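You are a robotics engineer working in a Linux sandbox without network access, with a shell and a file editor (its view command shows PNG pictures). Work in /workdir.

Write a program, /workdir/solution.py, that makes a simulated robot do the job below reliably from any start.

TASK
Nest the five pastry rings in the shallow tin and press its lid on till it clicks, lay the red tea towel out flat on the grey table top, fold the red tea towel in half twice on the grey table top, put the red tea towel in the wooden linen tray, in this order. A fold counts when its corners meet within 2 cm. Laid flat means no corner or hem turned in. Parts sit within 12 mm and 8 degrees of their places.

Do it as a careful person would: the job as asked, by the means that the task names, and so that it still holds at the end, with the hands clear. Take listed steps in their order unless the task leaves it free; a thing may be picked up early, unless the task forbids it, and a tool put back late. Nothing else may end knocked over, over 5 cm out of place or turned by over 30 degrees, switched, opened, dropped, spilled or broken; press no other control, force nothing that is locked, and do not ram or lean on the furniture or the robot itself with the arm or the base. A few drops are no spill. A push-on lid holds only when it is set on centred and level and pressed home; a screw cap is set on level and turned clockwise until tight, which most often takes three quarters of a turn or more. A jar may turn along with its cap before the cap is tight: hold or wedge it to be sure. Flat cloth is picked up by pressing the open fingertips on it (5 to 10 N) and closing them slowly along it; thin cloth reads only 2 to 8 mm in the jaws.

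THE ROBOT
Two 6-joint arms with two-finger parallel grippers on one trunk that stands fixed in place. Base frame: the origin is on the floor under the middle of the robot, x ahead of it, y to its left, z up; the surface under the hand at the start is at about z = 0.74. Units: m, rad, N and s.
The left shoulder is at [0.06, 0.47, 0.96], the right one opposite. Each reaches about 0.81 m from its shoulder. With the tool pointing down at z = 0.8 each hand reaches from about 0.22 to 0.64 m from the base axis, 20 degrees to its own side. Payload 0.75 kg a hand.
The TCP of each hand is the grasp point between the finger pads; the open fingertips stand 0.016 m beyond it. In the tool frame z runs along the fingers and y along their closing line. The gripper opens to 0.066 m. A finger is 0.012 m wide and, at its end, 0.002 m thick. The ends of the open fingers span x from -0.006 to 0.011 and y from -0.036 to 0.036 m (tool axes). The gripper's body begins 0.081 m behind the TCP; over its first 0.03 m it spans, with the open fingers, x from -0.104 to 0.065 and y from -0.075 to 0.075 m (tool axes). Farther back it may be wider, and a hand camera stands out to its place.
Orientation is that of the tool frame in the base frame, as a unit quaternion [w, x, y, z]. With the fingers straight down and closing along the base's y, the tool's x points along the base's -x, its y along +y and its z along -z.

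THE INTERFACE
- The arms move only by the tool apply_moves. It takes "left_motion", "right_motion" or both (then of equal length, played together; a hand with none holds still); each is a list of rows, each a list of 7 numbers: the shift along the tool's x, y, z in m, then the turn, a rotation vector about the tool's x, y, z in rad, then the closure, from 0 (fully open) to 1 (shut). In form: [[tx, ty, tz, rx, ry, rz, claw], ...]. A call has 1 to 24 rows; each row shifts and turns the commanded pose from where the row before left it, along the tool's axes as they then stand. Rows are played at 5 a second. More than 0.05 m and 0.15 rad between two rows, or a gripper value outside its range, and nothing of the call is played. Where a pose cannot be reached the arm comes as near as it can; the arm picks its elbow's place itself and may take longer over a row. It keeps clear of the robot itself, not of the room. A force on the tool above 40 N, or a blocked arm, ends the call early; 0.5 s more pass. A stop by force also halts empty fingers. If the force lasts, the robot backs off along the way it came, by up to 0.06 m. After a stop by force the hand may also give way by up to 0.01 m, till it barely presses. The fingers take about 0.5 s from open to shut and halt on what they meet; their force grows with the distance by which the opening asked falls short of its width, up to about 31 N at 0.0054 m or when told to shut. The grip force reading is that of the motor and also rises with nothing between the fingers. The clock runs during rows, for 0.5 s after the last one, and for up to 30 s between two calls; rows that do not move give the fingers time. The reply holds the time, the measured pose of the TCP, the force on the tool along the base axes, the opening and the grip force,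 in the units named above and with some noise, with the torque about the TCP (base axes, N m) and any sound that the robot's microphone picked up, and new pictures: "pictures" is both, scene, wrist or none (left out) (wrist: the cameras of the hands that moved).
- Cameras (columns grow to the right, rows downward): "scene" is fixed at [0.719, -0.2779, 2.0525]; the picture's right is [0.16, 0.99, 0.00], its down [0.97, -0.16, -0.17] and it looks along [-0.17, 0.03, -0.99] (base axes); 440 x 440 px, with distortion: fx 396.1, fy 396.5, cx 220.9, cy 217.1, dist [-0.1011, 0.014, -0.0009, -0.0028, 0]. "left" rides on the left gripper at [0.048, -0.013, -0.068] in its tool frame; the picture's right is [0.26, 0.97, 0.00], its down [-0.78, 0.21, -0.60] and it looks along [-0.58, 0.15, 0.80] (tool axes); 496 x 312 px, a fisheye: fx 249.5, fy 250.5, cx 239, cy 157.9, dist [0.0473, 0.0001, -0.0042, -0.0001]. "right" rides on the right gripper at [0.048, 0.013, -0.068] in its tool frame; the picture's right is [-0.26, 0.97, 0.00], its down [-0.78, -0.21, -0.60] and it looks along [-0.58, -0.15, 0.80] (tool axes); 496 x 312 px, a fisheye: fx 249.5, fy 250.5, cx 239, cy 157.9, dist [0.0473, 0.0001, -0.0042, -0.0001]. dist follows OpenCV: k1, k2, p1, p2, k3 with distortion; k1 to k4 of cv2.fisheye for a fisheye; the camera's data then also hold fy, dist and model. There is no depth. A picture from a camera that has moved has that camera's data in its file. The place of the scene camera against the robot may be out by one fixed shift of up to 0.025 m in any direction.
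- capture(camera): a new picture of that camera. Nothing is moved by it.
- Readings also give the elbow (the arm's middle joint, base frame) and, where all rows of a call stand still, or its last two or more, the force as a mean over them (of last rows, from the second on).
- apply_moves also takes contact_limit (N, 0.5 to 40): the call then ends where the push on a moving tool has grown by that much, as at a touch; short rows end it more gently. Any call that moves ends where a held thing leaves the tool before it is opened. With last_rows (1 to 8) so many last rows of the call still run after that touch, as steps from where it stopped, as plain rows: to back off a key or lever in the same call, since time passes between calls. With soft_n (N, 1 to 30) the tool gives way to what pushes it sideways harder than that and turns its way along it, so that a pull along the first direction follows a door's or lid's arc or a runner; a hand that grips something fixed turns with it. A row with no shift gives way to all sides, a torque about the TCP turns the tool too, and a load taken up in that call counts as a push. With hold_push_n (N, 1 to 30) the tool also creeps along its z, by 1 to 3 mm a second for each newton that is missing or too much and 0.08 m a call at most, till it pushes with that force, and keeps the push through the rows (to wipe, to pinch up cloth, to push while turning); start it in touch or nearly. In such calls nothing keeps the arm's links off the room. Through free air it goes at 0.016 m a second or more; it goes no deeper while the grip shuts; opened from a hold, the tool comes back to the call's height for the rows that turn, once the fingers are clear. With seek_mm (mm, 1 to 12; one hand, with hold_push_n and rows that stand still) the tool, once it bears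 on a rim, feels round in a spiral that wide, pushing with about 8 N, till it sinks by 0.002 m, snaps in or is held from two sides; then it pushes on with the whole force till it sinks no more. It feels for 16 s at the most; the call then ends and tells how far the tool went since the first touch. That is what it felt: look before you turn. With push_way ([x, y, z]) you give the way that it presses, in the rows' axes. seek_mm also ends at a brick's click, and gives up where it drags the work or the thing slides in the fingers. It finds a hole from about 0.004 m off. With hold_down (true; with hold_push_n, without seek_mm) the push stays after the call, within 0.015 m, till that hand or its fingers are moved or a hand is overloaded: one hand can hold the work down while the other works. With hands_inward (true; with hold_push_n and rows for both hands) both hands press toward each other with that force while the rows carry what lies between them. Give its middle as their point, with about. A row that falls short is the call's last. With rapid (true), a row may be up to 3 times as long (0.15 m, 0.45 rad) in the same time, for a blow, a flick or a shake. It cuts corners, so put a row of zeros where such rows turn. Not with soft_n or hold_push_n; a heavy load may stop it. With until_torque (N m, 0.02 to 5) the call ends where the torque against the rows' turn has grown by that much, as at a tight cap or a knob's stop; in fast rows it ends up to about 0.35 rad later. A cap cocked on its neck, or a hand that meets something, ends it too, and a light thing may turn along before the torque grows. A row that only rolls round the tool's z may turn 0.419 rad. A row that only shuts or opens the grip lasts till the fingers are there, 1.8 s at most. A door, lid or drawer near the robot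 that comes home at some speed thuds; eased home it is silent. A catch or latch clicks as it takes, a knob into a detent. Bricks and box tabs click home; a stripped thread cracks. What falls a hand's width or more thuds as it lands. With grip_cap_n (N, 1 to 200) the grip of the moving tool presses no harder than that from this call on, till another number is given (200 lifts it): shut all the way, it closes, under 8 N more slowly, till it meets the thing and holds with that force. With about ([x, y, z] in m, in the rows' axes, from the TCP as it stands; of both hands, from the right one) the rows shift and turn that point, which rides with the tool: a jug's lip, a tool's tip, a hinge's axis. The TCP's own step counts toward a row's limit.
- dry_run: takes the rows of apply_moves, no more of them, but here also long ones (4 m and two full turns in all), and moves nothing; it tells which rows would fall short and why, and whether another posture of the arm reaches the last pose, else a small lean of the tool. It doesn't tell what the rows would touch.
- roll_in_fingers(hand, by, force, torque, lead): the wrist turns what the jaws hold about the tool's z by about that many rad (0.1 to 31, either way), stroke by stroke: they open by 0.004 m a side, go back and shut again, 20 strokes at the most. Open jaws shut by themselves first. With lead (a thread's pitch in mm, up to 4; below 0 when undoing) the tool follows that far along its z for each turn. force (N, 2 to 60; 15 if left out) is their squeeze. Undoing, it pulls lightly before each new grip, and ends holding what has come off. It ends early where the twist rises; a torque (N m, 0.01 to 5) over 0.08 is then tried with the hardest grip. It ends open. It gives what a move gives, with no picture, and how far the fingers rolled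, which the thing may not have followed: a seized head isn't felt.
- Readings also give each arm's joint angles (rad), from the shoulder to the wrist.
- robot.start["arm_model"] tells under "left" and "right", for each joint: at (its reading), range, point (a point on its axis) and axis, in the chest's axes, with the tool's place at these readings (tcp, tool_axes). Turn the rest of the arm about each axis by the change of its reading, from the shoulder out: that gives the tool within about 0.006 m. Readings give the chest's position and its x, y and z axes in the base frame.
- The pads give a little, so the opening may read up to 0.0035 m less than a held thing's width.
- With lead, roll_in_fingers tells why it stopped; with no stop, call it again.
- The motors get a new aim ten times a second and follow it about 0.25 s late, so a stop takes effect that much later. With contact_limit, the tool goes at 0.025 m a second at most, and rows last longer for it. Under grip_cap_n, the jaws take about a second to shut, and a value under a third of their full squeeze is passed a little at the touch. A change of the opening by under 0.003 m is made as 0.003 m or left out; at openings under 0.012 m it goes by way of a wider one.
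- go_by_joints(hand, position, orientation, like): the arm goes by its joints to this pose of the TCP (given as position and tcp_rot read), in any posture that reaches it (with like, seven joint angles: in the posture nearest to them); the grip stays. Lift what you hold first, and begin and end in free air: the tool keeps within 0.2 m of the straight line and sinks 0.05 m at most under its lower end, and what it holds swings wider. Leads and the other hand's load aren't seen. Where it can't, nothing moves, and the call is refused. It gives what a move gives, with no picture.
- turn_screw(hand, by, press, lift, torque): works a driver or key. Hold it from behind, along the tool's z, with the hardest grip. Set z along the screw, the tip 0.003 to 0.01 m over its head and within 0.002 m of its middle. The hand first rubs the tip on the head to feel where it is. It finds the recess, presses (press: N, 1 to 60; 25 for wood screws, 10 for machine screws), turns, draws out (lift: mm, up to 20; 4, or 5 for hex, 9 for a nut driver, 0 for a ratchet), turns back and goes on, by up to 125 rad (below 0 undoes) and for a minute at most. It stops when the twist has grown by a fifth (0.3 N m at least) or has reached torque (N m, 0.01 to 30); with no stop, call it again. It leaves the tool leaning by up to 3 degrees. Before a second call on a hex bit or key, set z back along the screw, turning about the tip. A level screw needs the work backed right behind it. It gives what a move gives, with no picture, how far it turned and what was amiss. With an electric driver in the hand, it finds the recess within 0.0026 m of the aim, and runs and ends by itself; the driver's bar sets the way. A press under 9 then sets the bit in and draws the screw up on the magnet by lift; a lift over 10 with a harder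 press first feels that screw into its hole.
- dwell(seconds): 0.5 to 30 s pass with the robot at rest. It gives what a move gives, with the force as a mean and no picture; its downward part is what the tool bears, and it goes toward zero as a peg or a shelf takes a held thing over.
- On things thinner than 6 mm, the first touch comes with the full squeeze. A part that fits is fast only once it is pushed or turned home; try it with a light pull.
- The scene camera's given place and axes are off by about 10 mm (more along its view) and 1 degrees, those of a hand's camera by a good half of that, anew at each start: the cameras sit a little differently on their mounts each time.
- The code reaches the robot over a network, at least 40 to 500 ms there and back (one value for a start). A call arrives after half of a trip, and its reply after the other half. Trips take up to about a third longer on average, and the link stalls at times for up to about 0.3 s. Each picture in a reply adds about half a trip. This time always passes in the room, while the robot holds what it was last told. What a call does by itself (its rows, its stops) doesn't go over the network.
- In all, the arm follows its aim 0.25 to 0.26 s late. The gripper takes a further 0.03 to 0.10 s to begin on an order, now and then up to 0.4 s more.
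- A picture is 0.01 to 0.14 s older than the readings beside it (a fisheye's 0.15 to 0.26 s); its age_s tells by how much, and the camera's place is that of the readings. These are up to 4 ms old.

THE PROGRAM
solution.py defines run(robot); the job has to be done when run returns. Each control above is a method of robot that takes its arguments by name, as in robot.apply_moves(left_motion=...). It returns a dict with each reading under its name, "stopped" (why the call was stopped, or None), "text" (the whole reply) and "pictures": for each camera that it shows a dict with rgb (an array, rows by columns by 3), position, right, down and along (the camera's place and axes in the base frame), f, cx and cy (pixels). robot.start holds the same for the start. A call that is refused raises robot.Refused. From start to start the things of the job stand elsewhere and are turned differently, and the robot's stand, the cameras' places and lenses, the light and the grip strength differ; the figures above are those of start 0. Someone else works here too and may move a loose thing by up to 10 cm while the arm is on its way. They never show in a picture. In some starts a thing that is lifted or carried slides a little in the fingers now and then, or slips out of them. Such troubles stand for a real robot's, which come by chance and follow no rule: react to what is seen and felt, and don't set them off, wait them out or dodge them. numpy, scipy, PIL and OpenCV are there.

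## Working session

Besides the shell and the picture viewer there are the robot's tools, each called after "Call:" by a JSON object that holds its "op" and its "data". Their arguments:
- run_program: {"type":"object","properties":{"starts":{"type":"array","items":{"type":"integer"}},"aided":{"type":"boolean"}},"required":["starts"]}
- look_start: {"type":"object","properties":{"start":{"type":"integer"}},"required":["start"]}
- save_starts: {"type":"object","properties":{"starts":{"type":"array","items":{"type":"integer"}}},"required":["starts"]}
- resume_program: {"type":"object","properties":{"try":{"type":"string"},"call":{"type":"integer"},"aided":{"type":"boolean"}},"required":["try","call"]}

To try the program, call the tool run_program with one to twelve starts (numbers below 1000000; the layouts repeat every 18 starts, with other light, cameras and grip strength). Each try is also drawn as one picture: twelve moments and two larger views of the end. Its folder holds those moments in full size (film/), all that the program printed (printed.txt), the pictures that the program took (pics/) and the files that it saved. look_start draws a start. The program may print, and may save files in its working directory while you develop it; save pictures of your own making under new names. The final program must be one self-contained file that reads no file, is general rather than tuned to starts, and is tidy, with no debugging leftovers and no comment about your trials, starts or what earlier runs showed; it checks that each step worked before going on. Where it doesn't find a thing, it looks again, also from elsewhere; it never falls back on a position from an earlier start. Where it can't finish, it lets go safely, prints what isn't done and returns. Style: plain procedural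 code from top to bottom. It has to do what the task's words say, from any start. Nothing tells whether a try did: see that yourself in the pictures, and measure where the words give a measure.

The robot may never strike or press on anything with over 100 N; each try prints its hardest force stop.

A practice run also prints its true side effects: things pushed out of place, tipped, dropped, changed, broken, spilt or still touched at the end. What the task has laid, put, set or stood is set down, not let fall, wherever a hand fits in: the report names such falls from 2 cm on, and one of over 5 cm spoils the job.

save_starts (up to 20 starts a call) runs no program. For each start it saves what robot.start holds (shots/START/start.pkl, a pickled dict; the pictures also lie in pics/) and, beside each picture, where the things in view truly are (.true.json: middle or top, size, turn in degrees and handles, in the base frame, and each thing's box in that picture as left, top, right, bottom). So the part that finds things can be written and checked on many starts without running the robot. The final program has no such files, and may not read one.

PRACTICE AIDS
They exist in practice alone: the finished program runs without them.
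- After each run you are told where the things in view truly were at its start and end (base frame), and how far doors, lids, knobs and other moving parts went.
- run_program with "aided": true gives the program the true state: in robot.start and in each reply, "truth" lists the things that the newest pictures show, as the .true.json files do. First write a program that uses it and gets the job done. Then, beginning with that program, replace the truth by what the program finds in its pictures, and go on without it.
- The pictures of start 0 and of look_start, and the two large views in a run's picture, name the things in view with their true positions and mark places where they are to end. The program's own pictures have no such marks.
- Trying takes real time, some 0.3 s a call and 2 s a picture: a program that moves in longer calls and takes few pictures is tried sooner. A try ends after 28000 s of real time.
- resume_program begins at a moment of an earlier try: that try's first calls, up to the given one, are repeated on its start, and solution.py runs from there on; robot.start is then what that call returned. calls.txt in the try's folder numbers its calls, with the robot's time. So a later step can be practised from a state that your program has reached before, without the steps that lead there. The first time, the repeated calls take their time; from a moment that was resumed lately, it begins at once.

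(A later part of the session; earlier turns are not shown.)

View /workdir/v/a.png

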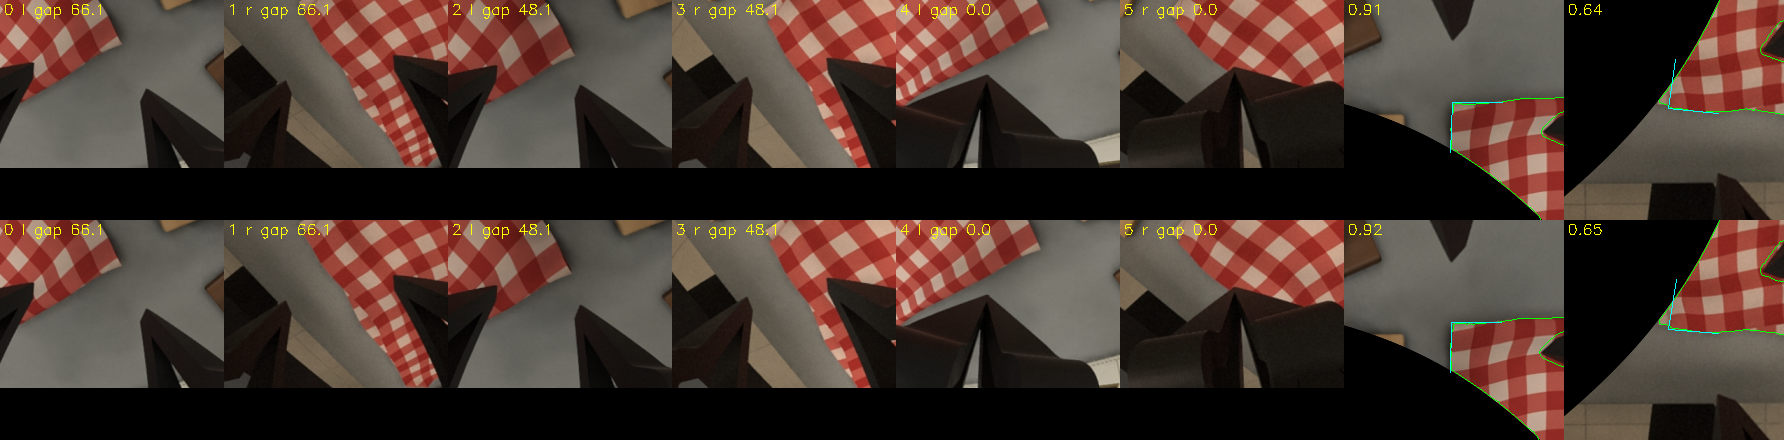

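```bash
cd /workdir && ls && wc -l src/* exp/*
```

```text
__pycache__
ba.py
build.sh
cal
cam.py
exp
last.sh
lib.py
mont.py
pics
pics.py
runs
sc.py
shots
solution.py
src
start0
t1.py
t10.py
t11.py
t2.py
t20.py
t21.py
t22.py
t23.py
t24.py
t25.py
t26.py
t3.py
t30.py
t31.py
t32.py
t33.py
t34.py
t35.py
t36.py
t4.py
t5.py
t6.py
t7.py
t8.py
t9.py
tab.py
up.py
v
variant
viz.py
   156 src/10_base.py
   119 src/20_motion.py
    75 src/30_camera.py
   141 src/40_calib.py
    58 exp/base0.py
   106 exp/base1.py
    71 exp/cloth0.py
   163 exp/cloth1.py
    49 exp/cloth2.py
    78 exp/cloth3.py
    22 exp/cloth4.py
    22 exp/cloth5.py
    18 exp/cloth6.py
    55 exp/cloth7.py
    60 exp/dev.py
    27 exp/e1.py
    16 exp/e10.py
    24 exp/e11.py
    32 exp/e12.py
    41 exp/e13.py
    36 exp/e14.py
    35 exp/e15.py
    29 exp/e16.py
    23 exp/e17.py
    36 exp/e18.py
    39 exp/e19.py
    37 exp/e2.py
    11 exp/e20.py
    29 exp/e21.py
    26 exp/e22.py
    48 exp/e23.py
    28 exp/e24.py
    27 exp/e25.py
    41 exp/e26.py
    55 exp/e27.py
    41 exp/e28.py
    39 exp/e29.py
    26 exp/e3.py
    22 exp/e30.py
    21 exp/e31.py
    39 exp/e32.py
    31 exp/e4.py
    31 exp/e5.py
    34 exp/e6.py
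    13 exp/e7.py
     5 exp/e8.py
    27 exp/e9.py
    24 exp/view.py
  2186 total
```

```bash
cd /workdir && cat src/10_base.py src/20_motion.py
```

```text
"""Nest the pastry rings in the tin, press its lid on, then spread, fold and put away the tea towel."""
import cv2
import numpy as np
from scipy import ndimage, sparse
from scipy.linalg import block_diag
from scipy.optimize import least_squares
from scipy.sparse.csgraph import connected_components
from scipy.spatial.transform import Rotation

HANDS = ('left', 'right')
SIDE = {'left': 1.0, 'right': -1.0}
UP = np.array([0.0, 0.0, 1.0])
JAW = 0.066                 # widest opening
TIP = 0.016                 # fingertips beyond the TCP
UPPER_ARM = np.array([0.05955, 0.0, 0.3])
FOREARM = 0.3
WRIST = 0.1998
JOINT_LOW = np.array([-2.9, -1.7, 0.25, -2.9, 0.25, -2.9])
JOINT_HIGH = np.array([2.9, 1.195, 3.0, 2.9, 2.15, 2.9])
MID_POSTURE = np.array([0.7, 0.4, 1.4, 0.0, 1.4, 0.7])

S = {}                      # what is known about the robot and the table right now


class Trouble(Exception):
    """A step could not be done."""


# ---------------------------------------------------------------- geometry

def unit(v):
    v = np.asarray(v, float)
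    return v / np.maximum(np.linalg.norm(v, axis=-1, keepdims=True), 1e-12)


def norm(v):
    return np.linalg.norm(v, axis=-1)


def rot(v):
    return cv2.Rodrigues(np.asarray(v, float))[0]


def rotvec(R):
    return Rotation.from_matrix(R).as_rotvec()


def rot_z(a):
    c, s = np.cos(a), np.sin(a)
    return np.array([[c, -s, 0], [s, c, 0], [0, 0, 1.0]])


def rot_y(a):
    c, s = np.cos(a), np.sin(a)
    return np.array([[c, 0, s], [0, 1.0, 0], [-s, 0, c]])


def swing(a, b):
    """The smallest turn that takes direction a to direction b."""
    axis = np.cross(a, b)
    return rot(unit(axis) * np.arctan2(norm(axis), np.dot(a, b)))


def degrees_between(a, b):
    return np.degrees(np.arccos(np.clip(unit(a) @ unit(b), -1, 1)))


def heading(v):
    return np.degrees(np.arctan2(v[1], v[0]))


def level(degrees):
    """The level direction with this heading."""
    return np.array([np.cos(np.radians(degrees)), np.sin(np.radians(degrees)), 0.0])


def at_height(p, z):
    return np.array([p[0], p[1], z])


def hand_axes(yaw=0.0, tilt=0.0, roll=0.0):
    """Fingers down and camera facing heading yaw; tilt swings the fingertips forward (degrees)."""
    return rot_z(np.radians(yaw)) @ rot_y(-np.radians(tilt)) @ rot([np.radians(roll), 0, 0]) @ np.diag([-1.0, 1.0, -1.0])


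# ---------------------------------------------------------------- arm model

def shoulder(h):
    return np.array([0.06, 0.47 * SIDE[h], 0.96])


def forward(h, q):
    """Tool pose of the ideal arm at joint angles q."""
    s = -SIDE[h]
    upper = rot_z(s * q[0]) @ rot_y(q[1])
    fore = upper @ rot_y(q[2])
    R = fore @ rot_z(s * q[3]) @ rot_y(q[4]) @ rot_z(s * q[5])
    return shoulder(h) + upper @ UPPER_ARM + FOREARM * fore[:, 2] + WRIST * R[:, 2], R


def inverse(h, p, R):
    """Joint angles of the ideal arm, elbow up; the arm is stretched toward a pose that is too far."""
    s = -SIDE[h]
    w = p - WRIST * R[:, 2] - shoulder(h)
    turn = np.arctan2(w[1], w[0])
    length, crook = norm(UPPER_ARM), np.arctan2(UPPER_ARM[0], UPPER_ARM[2])
    bend = np.arccos(np.clip((w @ w - length ** 2 - FOREARM ** 2) / (2 * length * FOREARM), -1, 1))
    lean = np.arctan2(np.hypot(w[0], w[1]), w[2]) - np.arctan2(FOREARM * np.sin(bend), length + FOREARM * np.cos(bend))
    M = (rot_z(turn) @ rot_y(lean + bend)).T @ R
    return np.array([s * turn, lean - crook, bend + crook, s * np.arctan2(M[1, 2], M[0, 2]),
                     np.arccos(np.clip(M[2, 2], -1, 1)), s * np.arctan2(M[2, 1], -M[2, 0])])


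def true_tool(h, q, errors):
    """Tool pose at read joint angles q. errors: joint zeros, camera mount, arm base, joint gains (6 each)."""
    p, R = forward(h, q + errors[:6] + errors[18:24] * (q - MID_POSTURE))
    B = rot(errors[15:18])
    return shoulder(h) + errors[12:15] + B @ (p - shoulder(h)), B @ R


def true_camera(h, q, errors):
    p, R = true_tool(h, q, errors)
    place, axes = S['mount'][h]
    return p + R @ (place + errors[6:9]), R @ rot(errors[9:12]) @ axes


def joints_for(h, p, R):
    """The joint readings at which the tool truly has this pose."""
    e = S['errors'][h]
    B = rot(e[15:18])
    q = inverse(h, shoulder(h) + B.T @ (p - shoulder(h) - e[12:15]), B.T @ R)
    return (q - e[:6] + e[18:24] * MID_POSTURE) / (1 + e[18:24])


def slack(h, p, R):
    """How far the joints stay from their ends at this pose (rad); below 0 it is out of reach."""
    q = joints_for(h, p, R)
    return min(np.min(q - JOINT_LOW), np.min(JOINT_HIGH - q))


def read_pose(h):
    w, x, y, z = S['reading'][h + '_tcp_rot']
    return np.array(S['reading'][h + '_position'], float), Rotation.from_quat([x, y, z, w]).as_matrix()


def read_joints(h):
    return inverse(h, *read_pose(h))


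def tool(h):
    """Where the tool truly is."""
    return true_tool(h, read_joints(h), S['errors'][h])


def gap(h):
    return S['reading'][h + '_finger_gap']


# ---------------------------------------------------------------- moving

def call(control, **arguments):
    reply = getattr(S['robot'], control)(**arguments)
    S['reading'] = {**S['reading'], **reply}
    return reply


def play(paths, claws=None, pictures=None, **options):
    """Send the hands through lists of commanded poses, one pose a row. Returns the last reply."""
    count = len(next(iter(paths.values())))
    for first in range(0, count, 24):
        motions = {}
        for h, poses in paths.items():
            rows = []
            for k in range(first, min(first + 24, count)):
                (p0, R0), (p, R) = S['command'][h], poses[k]
                if claws and h in claws:
                    S['claw'][h] = float(np.clip(claws[h][k], 0, 1))
                rows.append([float(v) for v in (*(R0.T @ (p - p0)), *rotvec(R0.T @ R), S['claw'][h])])
                S['command'][h] = (p, R)
            motions[h + '_motion'] = rows
        if pictures and first + 24 >= count:
            options['pictures'] = pictures
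        reply = call('apply_moves', **motions, **options)
        if reply['stopped'] or 'out of reach' in reply['text']:
            print('a move fell short:', reply['stopped'] or 'out of reach')
            for h in paths:
                S['command'][h] = read_pose(h)
                S['adrift'].add(h)
            break
    return reply


def between(a, b, t):
    return a[0] + t * (b[0] - a[0]), a[1] @ rot(t * rotvec(a[1].T @ b[1]))


def eased(routes, speed, spin=0.6):
    """Rows along routes of commanded poses, with a soft start and end so that the arm does not overshoot."""
    cost = np.max([[max(norm(b[0] - a[0]) / speed, norm(rotvec(a[1].T @ b[1])) / spin, 1e-6)
                    for a, b in zip(route, route[1:])] for route in routes.values()], axis=0)
    marks = np.r_[0, np.cumsum(cost)] / 0.2
    for count in range(1, 400):
        k = np.arange(count)
        pace = np.minimum(1.0, np.minimum((k + 1) / 2.5, ((count - k) / 4.0) ** 1.5))
        if pace.sum() >= marks[-1]:
            break
    places = np.interp(np.cumsum(pace) / pace.sum() * marks[-1], marks, np.arange(len(marks)))
    index = np.minimum(places.astype(int), len(cost) - 1)
    return {h: [between(route[i], route[i + 1], t - i) for i, t in zip(index, places)] for h, route in routes.items()}


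def friction_lead(h, q, ways):
    """How far the command must lie beyond q for the joints to get there, moving these ways (-1 to 1)."""
    load = 1.0 + 2.6 * np.sin(q[1]) + 1.0 * np.sin(q[1] + q[2])
    rising = np.array([-0.006, -0.008 * load, -0.008, -0.006, -0.007, -0.006])
    sinking = np.array([0.006, 0.007, 0.012, 0.006, 0.007, 0.006])
    share = (np.clip(ways, -1, 1) + 1) / 2
    learned = S['lead'][h]
    return (1 - share) * (rising + learned[0]) + share * (sinking + learned[1])


def travel(ways, speed=0.22, claws=None, rest=0, **options):
    """Take the hands through lists of true poses (of equal length)."""
    routes, ends = {}, {}
    for h, poses in ways.items():
        before, last = read_joints(h), tool(h)
        routes[h] = [S['command'][h]]
        for pose in poses:
            q = joints_for(h, *pose)
            share = min(1.0, 0.03 / max(norm(pose[0] - last[0]), 0.2 * norm(rotvec(last[1].T @ pose[1])), 1e-6))
            near = before if share == 1.0 else joints_for(h, *between(pose, last, share))
            way = np.clip((q - near) / 0.0012, -1, 1)
            routes[h].append(forward(h, q + friction_lead(h, q, way)))
            before, last = q, pose
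        ends[h] = (q, way)
    paths = {h: path + path[-1:] * rest for h, path in eased(routes, speed).items()}
    count = len(next(iter(paths.values())))
    reply = play(paths, {h: [c] * count for h, c in (claws or {}).items()}, **options)
    S['last aim'] = ends
    return reply


def move(h, p, R, claw=None, **options):
    return travel({h: [(np.asarray(p, float), R)]}, claws=None if claw is None else {h: claw}, **options)


def settle(h, p, R, within=0.0008, tries=3, **options):
    """Move through free air, then take up what the joints' friction has left over."""
    for _ in range(tries):
        reply = move(h, p, R, **{'speed': 0.1, **options})
        q, way = S['last aim'][h]
        miss = np.clip(q - read_joints(h), -0.012, 0.012) * (np.abs(way) > 0.9)
        S['lead'][h] += np.array([np.where(way < 0, 0.7, 0.3), np.where(way > 0, 0.7, 0.3)]) * miss
        S['lead'][h] = np.clip(S['lead'][h], -0.025, 0.025)
        if norm(tool(h)[0] - p) < within:
            break
    return reply


def claw_for(width):
    return 1 - min(width, JAW) / JAW


def jaws(widths, rows=3, **options):
    """Open or shut the fingers gradually while the hands stay."""
    claws = {h: list(np.linspace(S['claw'][h], claw_for(w), rows + 1)[1:]) + [claw_for(w)] for h, w in widths.items()}
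    return play({h: [S['command'][h]] * (rows + 1) for h in widths}, claws, **options)


def begin(robot):
    S.update(robot=robot, reading=dict(robot.start), adrift=set())
    S['command'] = {h: read_pose(h) for h in HANDS}
    S['claw'] = {h: claw_for(gap(h)) for h in HANDS}
    S['errors'] = {h: np.zeros(24) for h in HANDS}
    S['lead'] = {h: np.zeros((2, 6)) for h in HANDS}
```

```bash
cd /workdir && cat src/30_camera.py src/40_calib.py exp/dev.py build.sh last.sh
```

```text
# ---------------------------------------------------------------- hand cameras

def camera_axes(picture):
    return Rotation.from_matrix(np.array([picture['right'], picture['down'], picture['along']], float).T).as_matrix()


def bearings(view, uv):
    """Directions, in the camera's axes, of pixels of a fisheye picture."""
    k = view['dist']
    x, y = (uv[..., 0] - view['cx']) / view['f'], (uv[..., 1] - view['cy']) / view['fy']
    r = np.maximum(np.hypot(x, y), 1e-9)
    angle = r
    for _ in range(5):
        a = angle * angle
        angle = r / (1 + a * (k[0] + a * (k[1] + a * (k[2] + a * k[3]))))
    return np.stack([np.sin(angle) * x / r, np.sin(angle) * y / r, np.cos(angle)], -1)


def project(view, points):
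    """Pixels of points given in the base frame."""
    k = view['dist']
    c = (points - view['place']) @ view['axes']
    r = np.maximum(np.hypot(c[..., 0], c[..., 1]), 1e-9)
    angle = np.minimum(np.arctan2(r, c[..., 2]), 1.6)
    a = angle * angle
    scale = angle * (1 + a * (k[0] + a * (k[1] + a * (k[2] + a * k[3])))) / r
    return np.stack([view['f'] * scale * c[..., 0] + view['cx'], view['fy'] * scale * c[..., 1] + view['cy']], -1)


def on_plane(view, uv, z):
    """Where the rays of these pixels meet the level plane at height z."""
    d = bearings(view, np.asarray(uv, float)) @ view['axes'].T
    return view['place'] + d * ((z - view['place'][2]) / np.minimum(d[..., 2], -1e-3))[..., None]


def sample(image, uv, outside=0):
    """Values of an image at pixels, interpolated."""
    flat = np.asarray(uv, np.float32).reshape(-1, 2)
    padded = np.resize(flat, ((len(flat) + 511) // 512, 512, 2))
    values = cv2.remap(image, padded, None, cv2.INTER_LINEAR, borderValue=(outside,) * 3)
    return values.reshape(-1, *image.shape[2:])[:len(flat)].reshape(uv.shape[:-1] + image.shape[2:])


def place_view(view):
    """Put a picture where its camera truly was."""
    h = view['hand']
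    place, axes = S['mount'][h]
    R = camera_axes(view) @ axes.T
    view['q'] = inverse(h, view['position'] - R @ place, R)
    view['place'], view['axes'] = true_camera(h, view['q'], S['errors'][h])
    view['tool'] = true_tool(h, view['q'], S['errors'][h])
    return view


def raw_view(h, reply):
    if h not in reply.get('pictures', {}):
        reply = call('capture', camera=h)
    return dict(reply['pictures'][h], hand=h, read=read_pose(h), gap=gap(h))


def tint(rgb):
    """Red and blue of each pixel against its green, as logarithms."""
    rgb = cv2.GaussianBlur(rgb.astype(np.float32), (0, 0), 0.7) + 6
    return np.log(rgb[..., [0, 2]] / rgb[..., 1:2])


def table_tint(views):
    """The tint of the grey table top: the commonest one near neutral."""
    tints = np.concatenate([tint(v['rgb'])[::4, ::4][v['rgb'][::4, ::4, 1] > 60] for v in views])
    middle = np.array([0.05, -0.05])
    for radius in (0.2, 0.15, 0.1, 0.07, 0.05, 0.05, 0.04, 0.04):
        middle = np.median(tints[norm(tints - middle) < radius], axis=0)
    return middle.astype(np.float32)


# ---------------------------------------------------------------- finding the arms' errors

SURVEY = {   # x, y, z, yaw, tilt, roll: varied views of the table in front of each arm
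    'left': [(0.30, 0.36, 1.08, -15, 20, -30), (0.25, 0.26, 1.06, -60, 30, 10), (0.28, 0.14, 0.97, -65, 30, 30),
             (0.33, 0.13, 0.96, -60, 20, -15), (0.40, 0.12, 0.98, -80, -25, 10), (0.49, 0.12, 1.06, -35, 15, -5),
             (0.45, 0.13, 1.06, 40, -30, -25), (0.30, 0.13, 0.99, 35, -10, -30), (0.28, 0.14, 0.94, -5, 25, 30),
             (0.30, 0.20, 1.02, 0, -20, 0), (0.42, 0.24, 0.99, -10, -25, 0)],
    'right': [(0.26, -0.48, 1.10, 10, 10, 30), (0.27, -0.38, 1.10, 85, 0, -30), (0.47, -0.39, 1.03, 55, 30, -30),
              (0.52, -0.24, 1.06, 55, -5, -20), (0.49, -0.22, 0.95, 85, -35, -30), (0.39, -0.18, 1.01, 65, 5, 25),
              (0.26, -0.22, 0.93, 50, 15, -30), (0.32, -0.20, 1.01, -45, -15, 30), (0.28, -0.37, 0.94, 25, 25, 25),
              (0.34, -0.42, 1.08, 0, -20, 0), (0.38, -0.20, 1.04, 0, -20, 0)]}
ERROR_SPREAD = np.r_[[0.03] * 6, [0.006] * 3, [0.01] * 3, [0.002] * 3, [0.003] * 3, [0.004] * 6]


def feature_tracks(views):
    """Features seen in three or more pictures: picture, point, bearing and size of each sighting."""
    sift = cv2.SIFT_create(contrastThreshold=0.02)
    found = []
    for view in views:
        grey = cv2.normalize(view['rgb'][:, :, 1], None, 0, 230, cv2.NORM_MINMAX)
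        free = cv2.erode(1 - S['fingers'][view['hand']], np.ones((11, 11), np.uint8))
        points, codes = sift.detectAndCompute(grey, free)
        if codes is None:
            points, codes = [], np.zeros((0, 128), np.float32)
        uv = np.array([p.pt for p in points]).reshape(-1, 2) - 0.25
        found.append((bearings(view, uv), np.array([p.size for p in points]),
                      np.sqrt(codes / codes.sum(1, keepdims=True))))
    first = np.cumsum([0] + [len(f[0]) for f in found])
    links = [np.zeros((0, 2), int)]
    for i, (rays_a, _, codes_a) in enumerate(found):
        for j, (rays_b, _, codes_b) in enumerate(found[:i]):
            if min(len(rays_a), len(rays_b)) < 12:
                continue
            distance = np.sqrt(np.maximum(2 - 2 * codes_a @ codes_b.T, 0))
            a, b = np.arange(len(rays_a)), distance.argmin(1)
            best = np.partition(distance, 1, axis=1)
            across = unit(np.cross(rays_a @ views[i]['axes'].T, views[j]['place'] - views[i]['place']))
            good = ((best[:, 0] < 0.78 * best[:, 1]) & (distance.argmin(0)[b] == a)
                    & (np.abs((across * (rays_b[b] @ views[j]['axes'].T)).sum(1)) < 0.22))
            a, b = a[good], b[good]
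            if len(a) < 12:
                continue
            _, fits = cv2.findEssentialMat(rays_a[a, :2] / rays_a[a, 2:], rays_b[b, :2] / rays_b[b, 2:],
                                           np.eye(3), cv2.RANSAC, 0.999, 0.005)
            if fits is not None and fits.sum() >= 12:
                links.append(np.c_[first[i] + a, first[j] + b][fits.ravel() > 0])
    links = np.concatenate(links)
    graph = sparse.coo_matrix((np.ones(len(links)), tuple(links.T)), shape=(first[-1], first[-1]))
    count, point = connected_components(graph, directed=False)
    picture = np.repeat(np.arange(len(views)), np.diff(first))
    pair = point * len(views) + picture
    keep = np.bincount(pair)[pair] == 1
    keep &= np.bincount(point[keep], minlength=count)[point] >= 3
    return (picture[keep], np.unique(point[keep], return_inverse=True)[1],
            np.concatenate([f[0] for f in found])[keep], np.concatenate([f[1] for f in found])[keep])


def summed(index, values, count):
    total = np.zeros((count,) + values.shape[1:])
    np.add.at(total, index, values)
    return total


def adjust(views, picture, point, ray, size):
    """Bundle adjustment of both arms' errors, a little play in each picture, and the features' places."""
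    n, m = len(views), point.max() + 1
    spread = np.r_[ERROR_SPREAD, ERROR_SPREAD, np.tile([0.0006] * 3 + [0.002] * 3, n)]
    x = np.zeros(len(spread))
    slope = np.c_[np.zeros((6 * n, 48)), np.eye(6 * n)]
    X = None
    for scale in (30, 20, 20, 10, 10, 5, 5, 3, 2, 1.5, 1, 1, 0.7, 0.7):
        places, axes = np.zeros((n, 3)), np.zeros((n, 3, 3))
        for i, view in enumerate(views):
            first = 24 * HANDS.index(view['hand'])
            errors, give = x[first:first + 24], x[48 + 6 * i:54 + 6 * i]
            p, R = true_camera(view['hand'], view['q'], errors)
            places[i], axes[i] = p + give[:3], rot(give[3:]) @ R
            for k in range(24 if scale in (30, 5) else 0):
                p1, R1 = true_camera(view['hand'], view['q'], errors + 1e-4 * np.eye(24)[k])
                slope[6 * i:6 * i + 6, first + k] = np.r_[p1 - p, rotvec(R1 @ R.T)] / 1e-4
        seen = np.einsum('nij,nj->ni', axes[picture], ray)
        if X is None:
            M = np.eye(3) - seen[:, :, None] * seen[:, None]
            X = np.linalg.solve(summed(point, M, m) + 1e-9 * np.eye(3),
                                summed(point, M @ places[picture][:, :, None], m))[:, :, 0]
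        reach = X[point] - places[picture]
        u = unit(reach)
        miss = u - seen
        pixels = norm(miss) * views[0]['f']
        weight = (views[0]['f'] / (0.3 + 0.03 * size + 0.3 * scale)) ** 2 / (1 + (pixels / scale) ** 2)
        weight = (weight * (pixels < 4 * scale))[:, None, None]
        by_point = (np.eye(3) - u[:, :, None] * u[:, None]) / norm(reach)[:, None, None]
        by_camera = np.concatenate([-by_point, np.cross(np.eye(3), seen[:, None])], 2)
        point_t, camera_t = weight * by_point, weight * by_camera.transpose(0, 2, 1)
        point_inverse = np.linalg.inv(summed(point, point_t @ by_point, m) + 10 * np.eye(3))
        point_pull = summed(point, point_t @ miss[:, :, None], m).ravel()
        coupling = np.zeros((n, 6, m, 3))
        coupling[picture, :, point] = camera_t @ by_point
        reduced = np.einsum('amj,mjk->amk', coupling.reshape(6 * n, m, 3), point_inverse).reshape(6 * n, -1)
        coupling = coupling.reshape(6 * n, -1)
        H = block_diag(*summed(picture, camera_t @ by_camera, n)) - reduced @ coupling.T
        g = summed(picture, camera_t @ miss[:, :, None], n).ravel() - reduced @ point_pull
        step = -np.linalg.solve(slope.T @ H @ slope + np.diag(spread ** -2.0), slope.T @ g + x / spread ** 2)
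        x += step
        X -= (point_inverse @ (point_pull + coupling.T @ (slope @ step)).reshape(m, 3, 1))[:, :, 0]
    return x, X, pixels


def calibrate(views):
    """Work out from the survey's pictures where the tools and cameras truly are. True if they agree."""
    S['mount'], S['fingers'] = {}, {}
    for h in HANDS:
        own = [v for v in views if v['hand'] == h]
        S['mount'][h] = (np.mean([v['read'][1].T @ (v['position'] - v['read'][0]) for v in own], 0),
                         Rotation.from_matrix([v['read'][1].T @ camera_axes(v) for v in own]).mean().as_matrix())
        brightest = np.percentile([v['rgb'].max(2) for v in own], 85, axis=0)
        S['fingers'][h] = (brightest < 0.4 * np.percentile(brightest, 85)).astype(np.uint8)
    picture, point, ray, size = feature_tracks([place_view(v) for v in views])
    if len(picture) < 300:
        return False
    x, _, pixels = adjust(views, picture, point, ray, size)
    S['errors'] = {'left': x[:24], 'right': x[24:48]}
    for view in views:
        place_view(view)
    well_tied = np.bincount(picture[pixels < 1.5], minlength=len(views)) > 20
    return all(sum(ok for ok, v in zip(well_tied, views) if v['hand'] == h) >= 6 for h in HANDS)


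def survey():
    """Look at the table from many poses with both hands, and calibrate on these pictures."""
    views = []
    for lift in (0.0, 0.03):
        for k in range(len(SURVEY['left'])):
            poses = {h: [(np.array(SURVEY[h][k][:3]) + lift * UP, hand_axes(*SURVEY[h][k][3:]))] for h in HANDS}
            reply = travel(poses, claws={h: 0.0 for h in HANDS}, rest=2, pictures='wrist')
            views += [raw_view(h, reply) for h in HANDS]
        if calibrate(views):
            return views
    raise Trouble('the hand cameras could not be calibrated')


# ---- development harness
import pickle, time, os
np.set_printoptions(precision=4, suppress=True, linewidth=200)
LOG = []
_call = call
def call(control, **arguments):
    reply = _call(control, **arguments)
    if control != 'capture':
        S['n'] = S.get('n', 0) + 1
    LOG.append(dict(control=control, n=S.get('n', 0), r={k: v for k, v in reply.items() if k != 'text'}, cmd=dict(S['command']), claw=dict(S['claw']), tag=S.get('tag', '')))
    return reply
def save(name='state'):
    pickle.dump({k: v for k, v in S.items() if k != 'robot'}, open(name + '.pkl', 'wb'))
    print('saved', name, 'at call', S.get('n'), 'clock', S['reading']['clock'])
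def savelog():
    pickle.dump(LOG, open('log.pkl', 'wb'))
def restore(robot, path):
    S.update(pickle.load(open(path, 'rb')))
    S['robot'] = robot
    S['reading'] = {**S['reading'], **robot.start}
def show(h, p=None, tag=''):
    P, R = tool(h)
    r = S['reading']
    print(tag, h, r['clock'], 'at', P, '' if p is None else 'err %s' % np.round((P - p) * 1000, 1), 'F', r[h + '_contact_force'], 'gap', gap(h), r[h + '_grip_force'])
def truth():
    r = call('capture', camera='scene')
    return {t['name']: t for t in r['truth']}
def start_number():
    return int(os.getcwd().split('start')[-1].split('_')[0])
def quick(robot):
    begin(robot)
    path = '/workdir/cal/%d.pkl' % start_number()
    if os.path.exists(path):
        S.update(pickle.load(open(path, 'rb')))
        return False
    S['views'] = survey()
    pickle.dump({k: S[k] for k in ('errors', 'mount', 'fingers', 'views')}, open(path, 'wb'))
    return True
def towel_truth(tag=''):
    t = truth().get('red tea towel')
    if t is None:
        print(tag, 'towel not in view'); return None
    c = np.array(t['own_corners'])
    print(tag, 'towel', c.round(3).tolist(), 'open', t['lies_open'], 'top', t['top_z'], 'sides', norm(c - np.roll(c, -1, 0)).round(3), {k: v for k, v in t.items() if k not in ('own_corners', 'corners', 'name', 'box', 'lies_open', 'top_z', 'centre')})
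    return c
import builtins, sys
def print(*a, **k):
    if os.path.basename(os.path.dirname(os.getcwd())) == 'runs':
        with open('out.txt', 'a') as f: builtins.print('[%s]' % S.get('reading', {}).get('clock', 0), *a, file=f)
    else:
        builtins.print(*a, **k)
def rejoin(robot, folder):
    restore(robot, '/workdir/runs/%s/state.pkl' % folder)
    log = pickle.load(open('/workdir/runs/%s/log.pkl' % folder, 'rb'))
    entry = [l for l in log if l['control'] != 'capture' and l['r'].get('clock', 0) <= robot.start['clock'] + 0.01][-1]
    S['command'], S['claw'], S['adrift'] = dict(entry['cmd']), dict(entry['claw']), set()
    S['reading'] = {**S['reading'], **entry['r'], **robot.start}
    print('rejoined at', entry['r']['clock'], robot.start['clock'])
#!/bin/bash
# build.sh [exp main]  -> solution.py
cd /workdir
if [ -n "$1" ]; then cat $(ls src/[0-8]*.py) exp/dev.py "$@" > solution.py; else cat src/*.py > solution.py; fi
cat $(ls src/[0-8]*.py) exp/dev.py > lib.py
python3 -m py_compile solution.py
#!/bin/bash
cd /workdir; n=$(ls runs | tail -1 | cut -c1-3); for d in runs/${n}_*; do echo "== $d $(tail -1 $d/calls.txt)"; cut -c1-${1:-200} $d/out.txt; done
```

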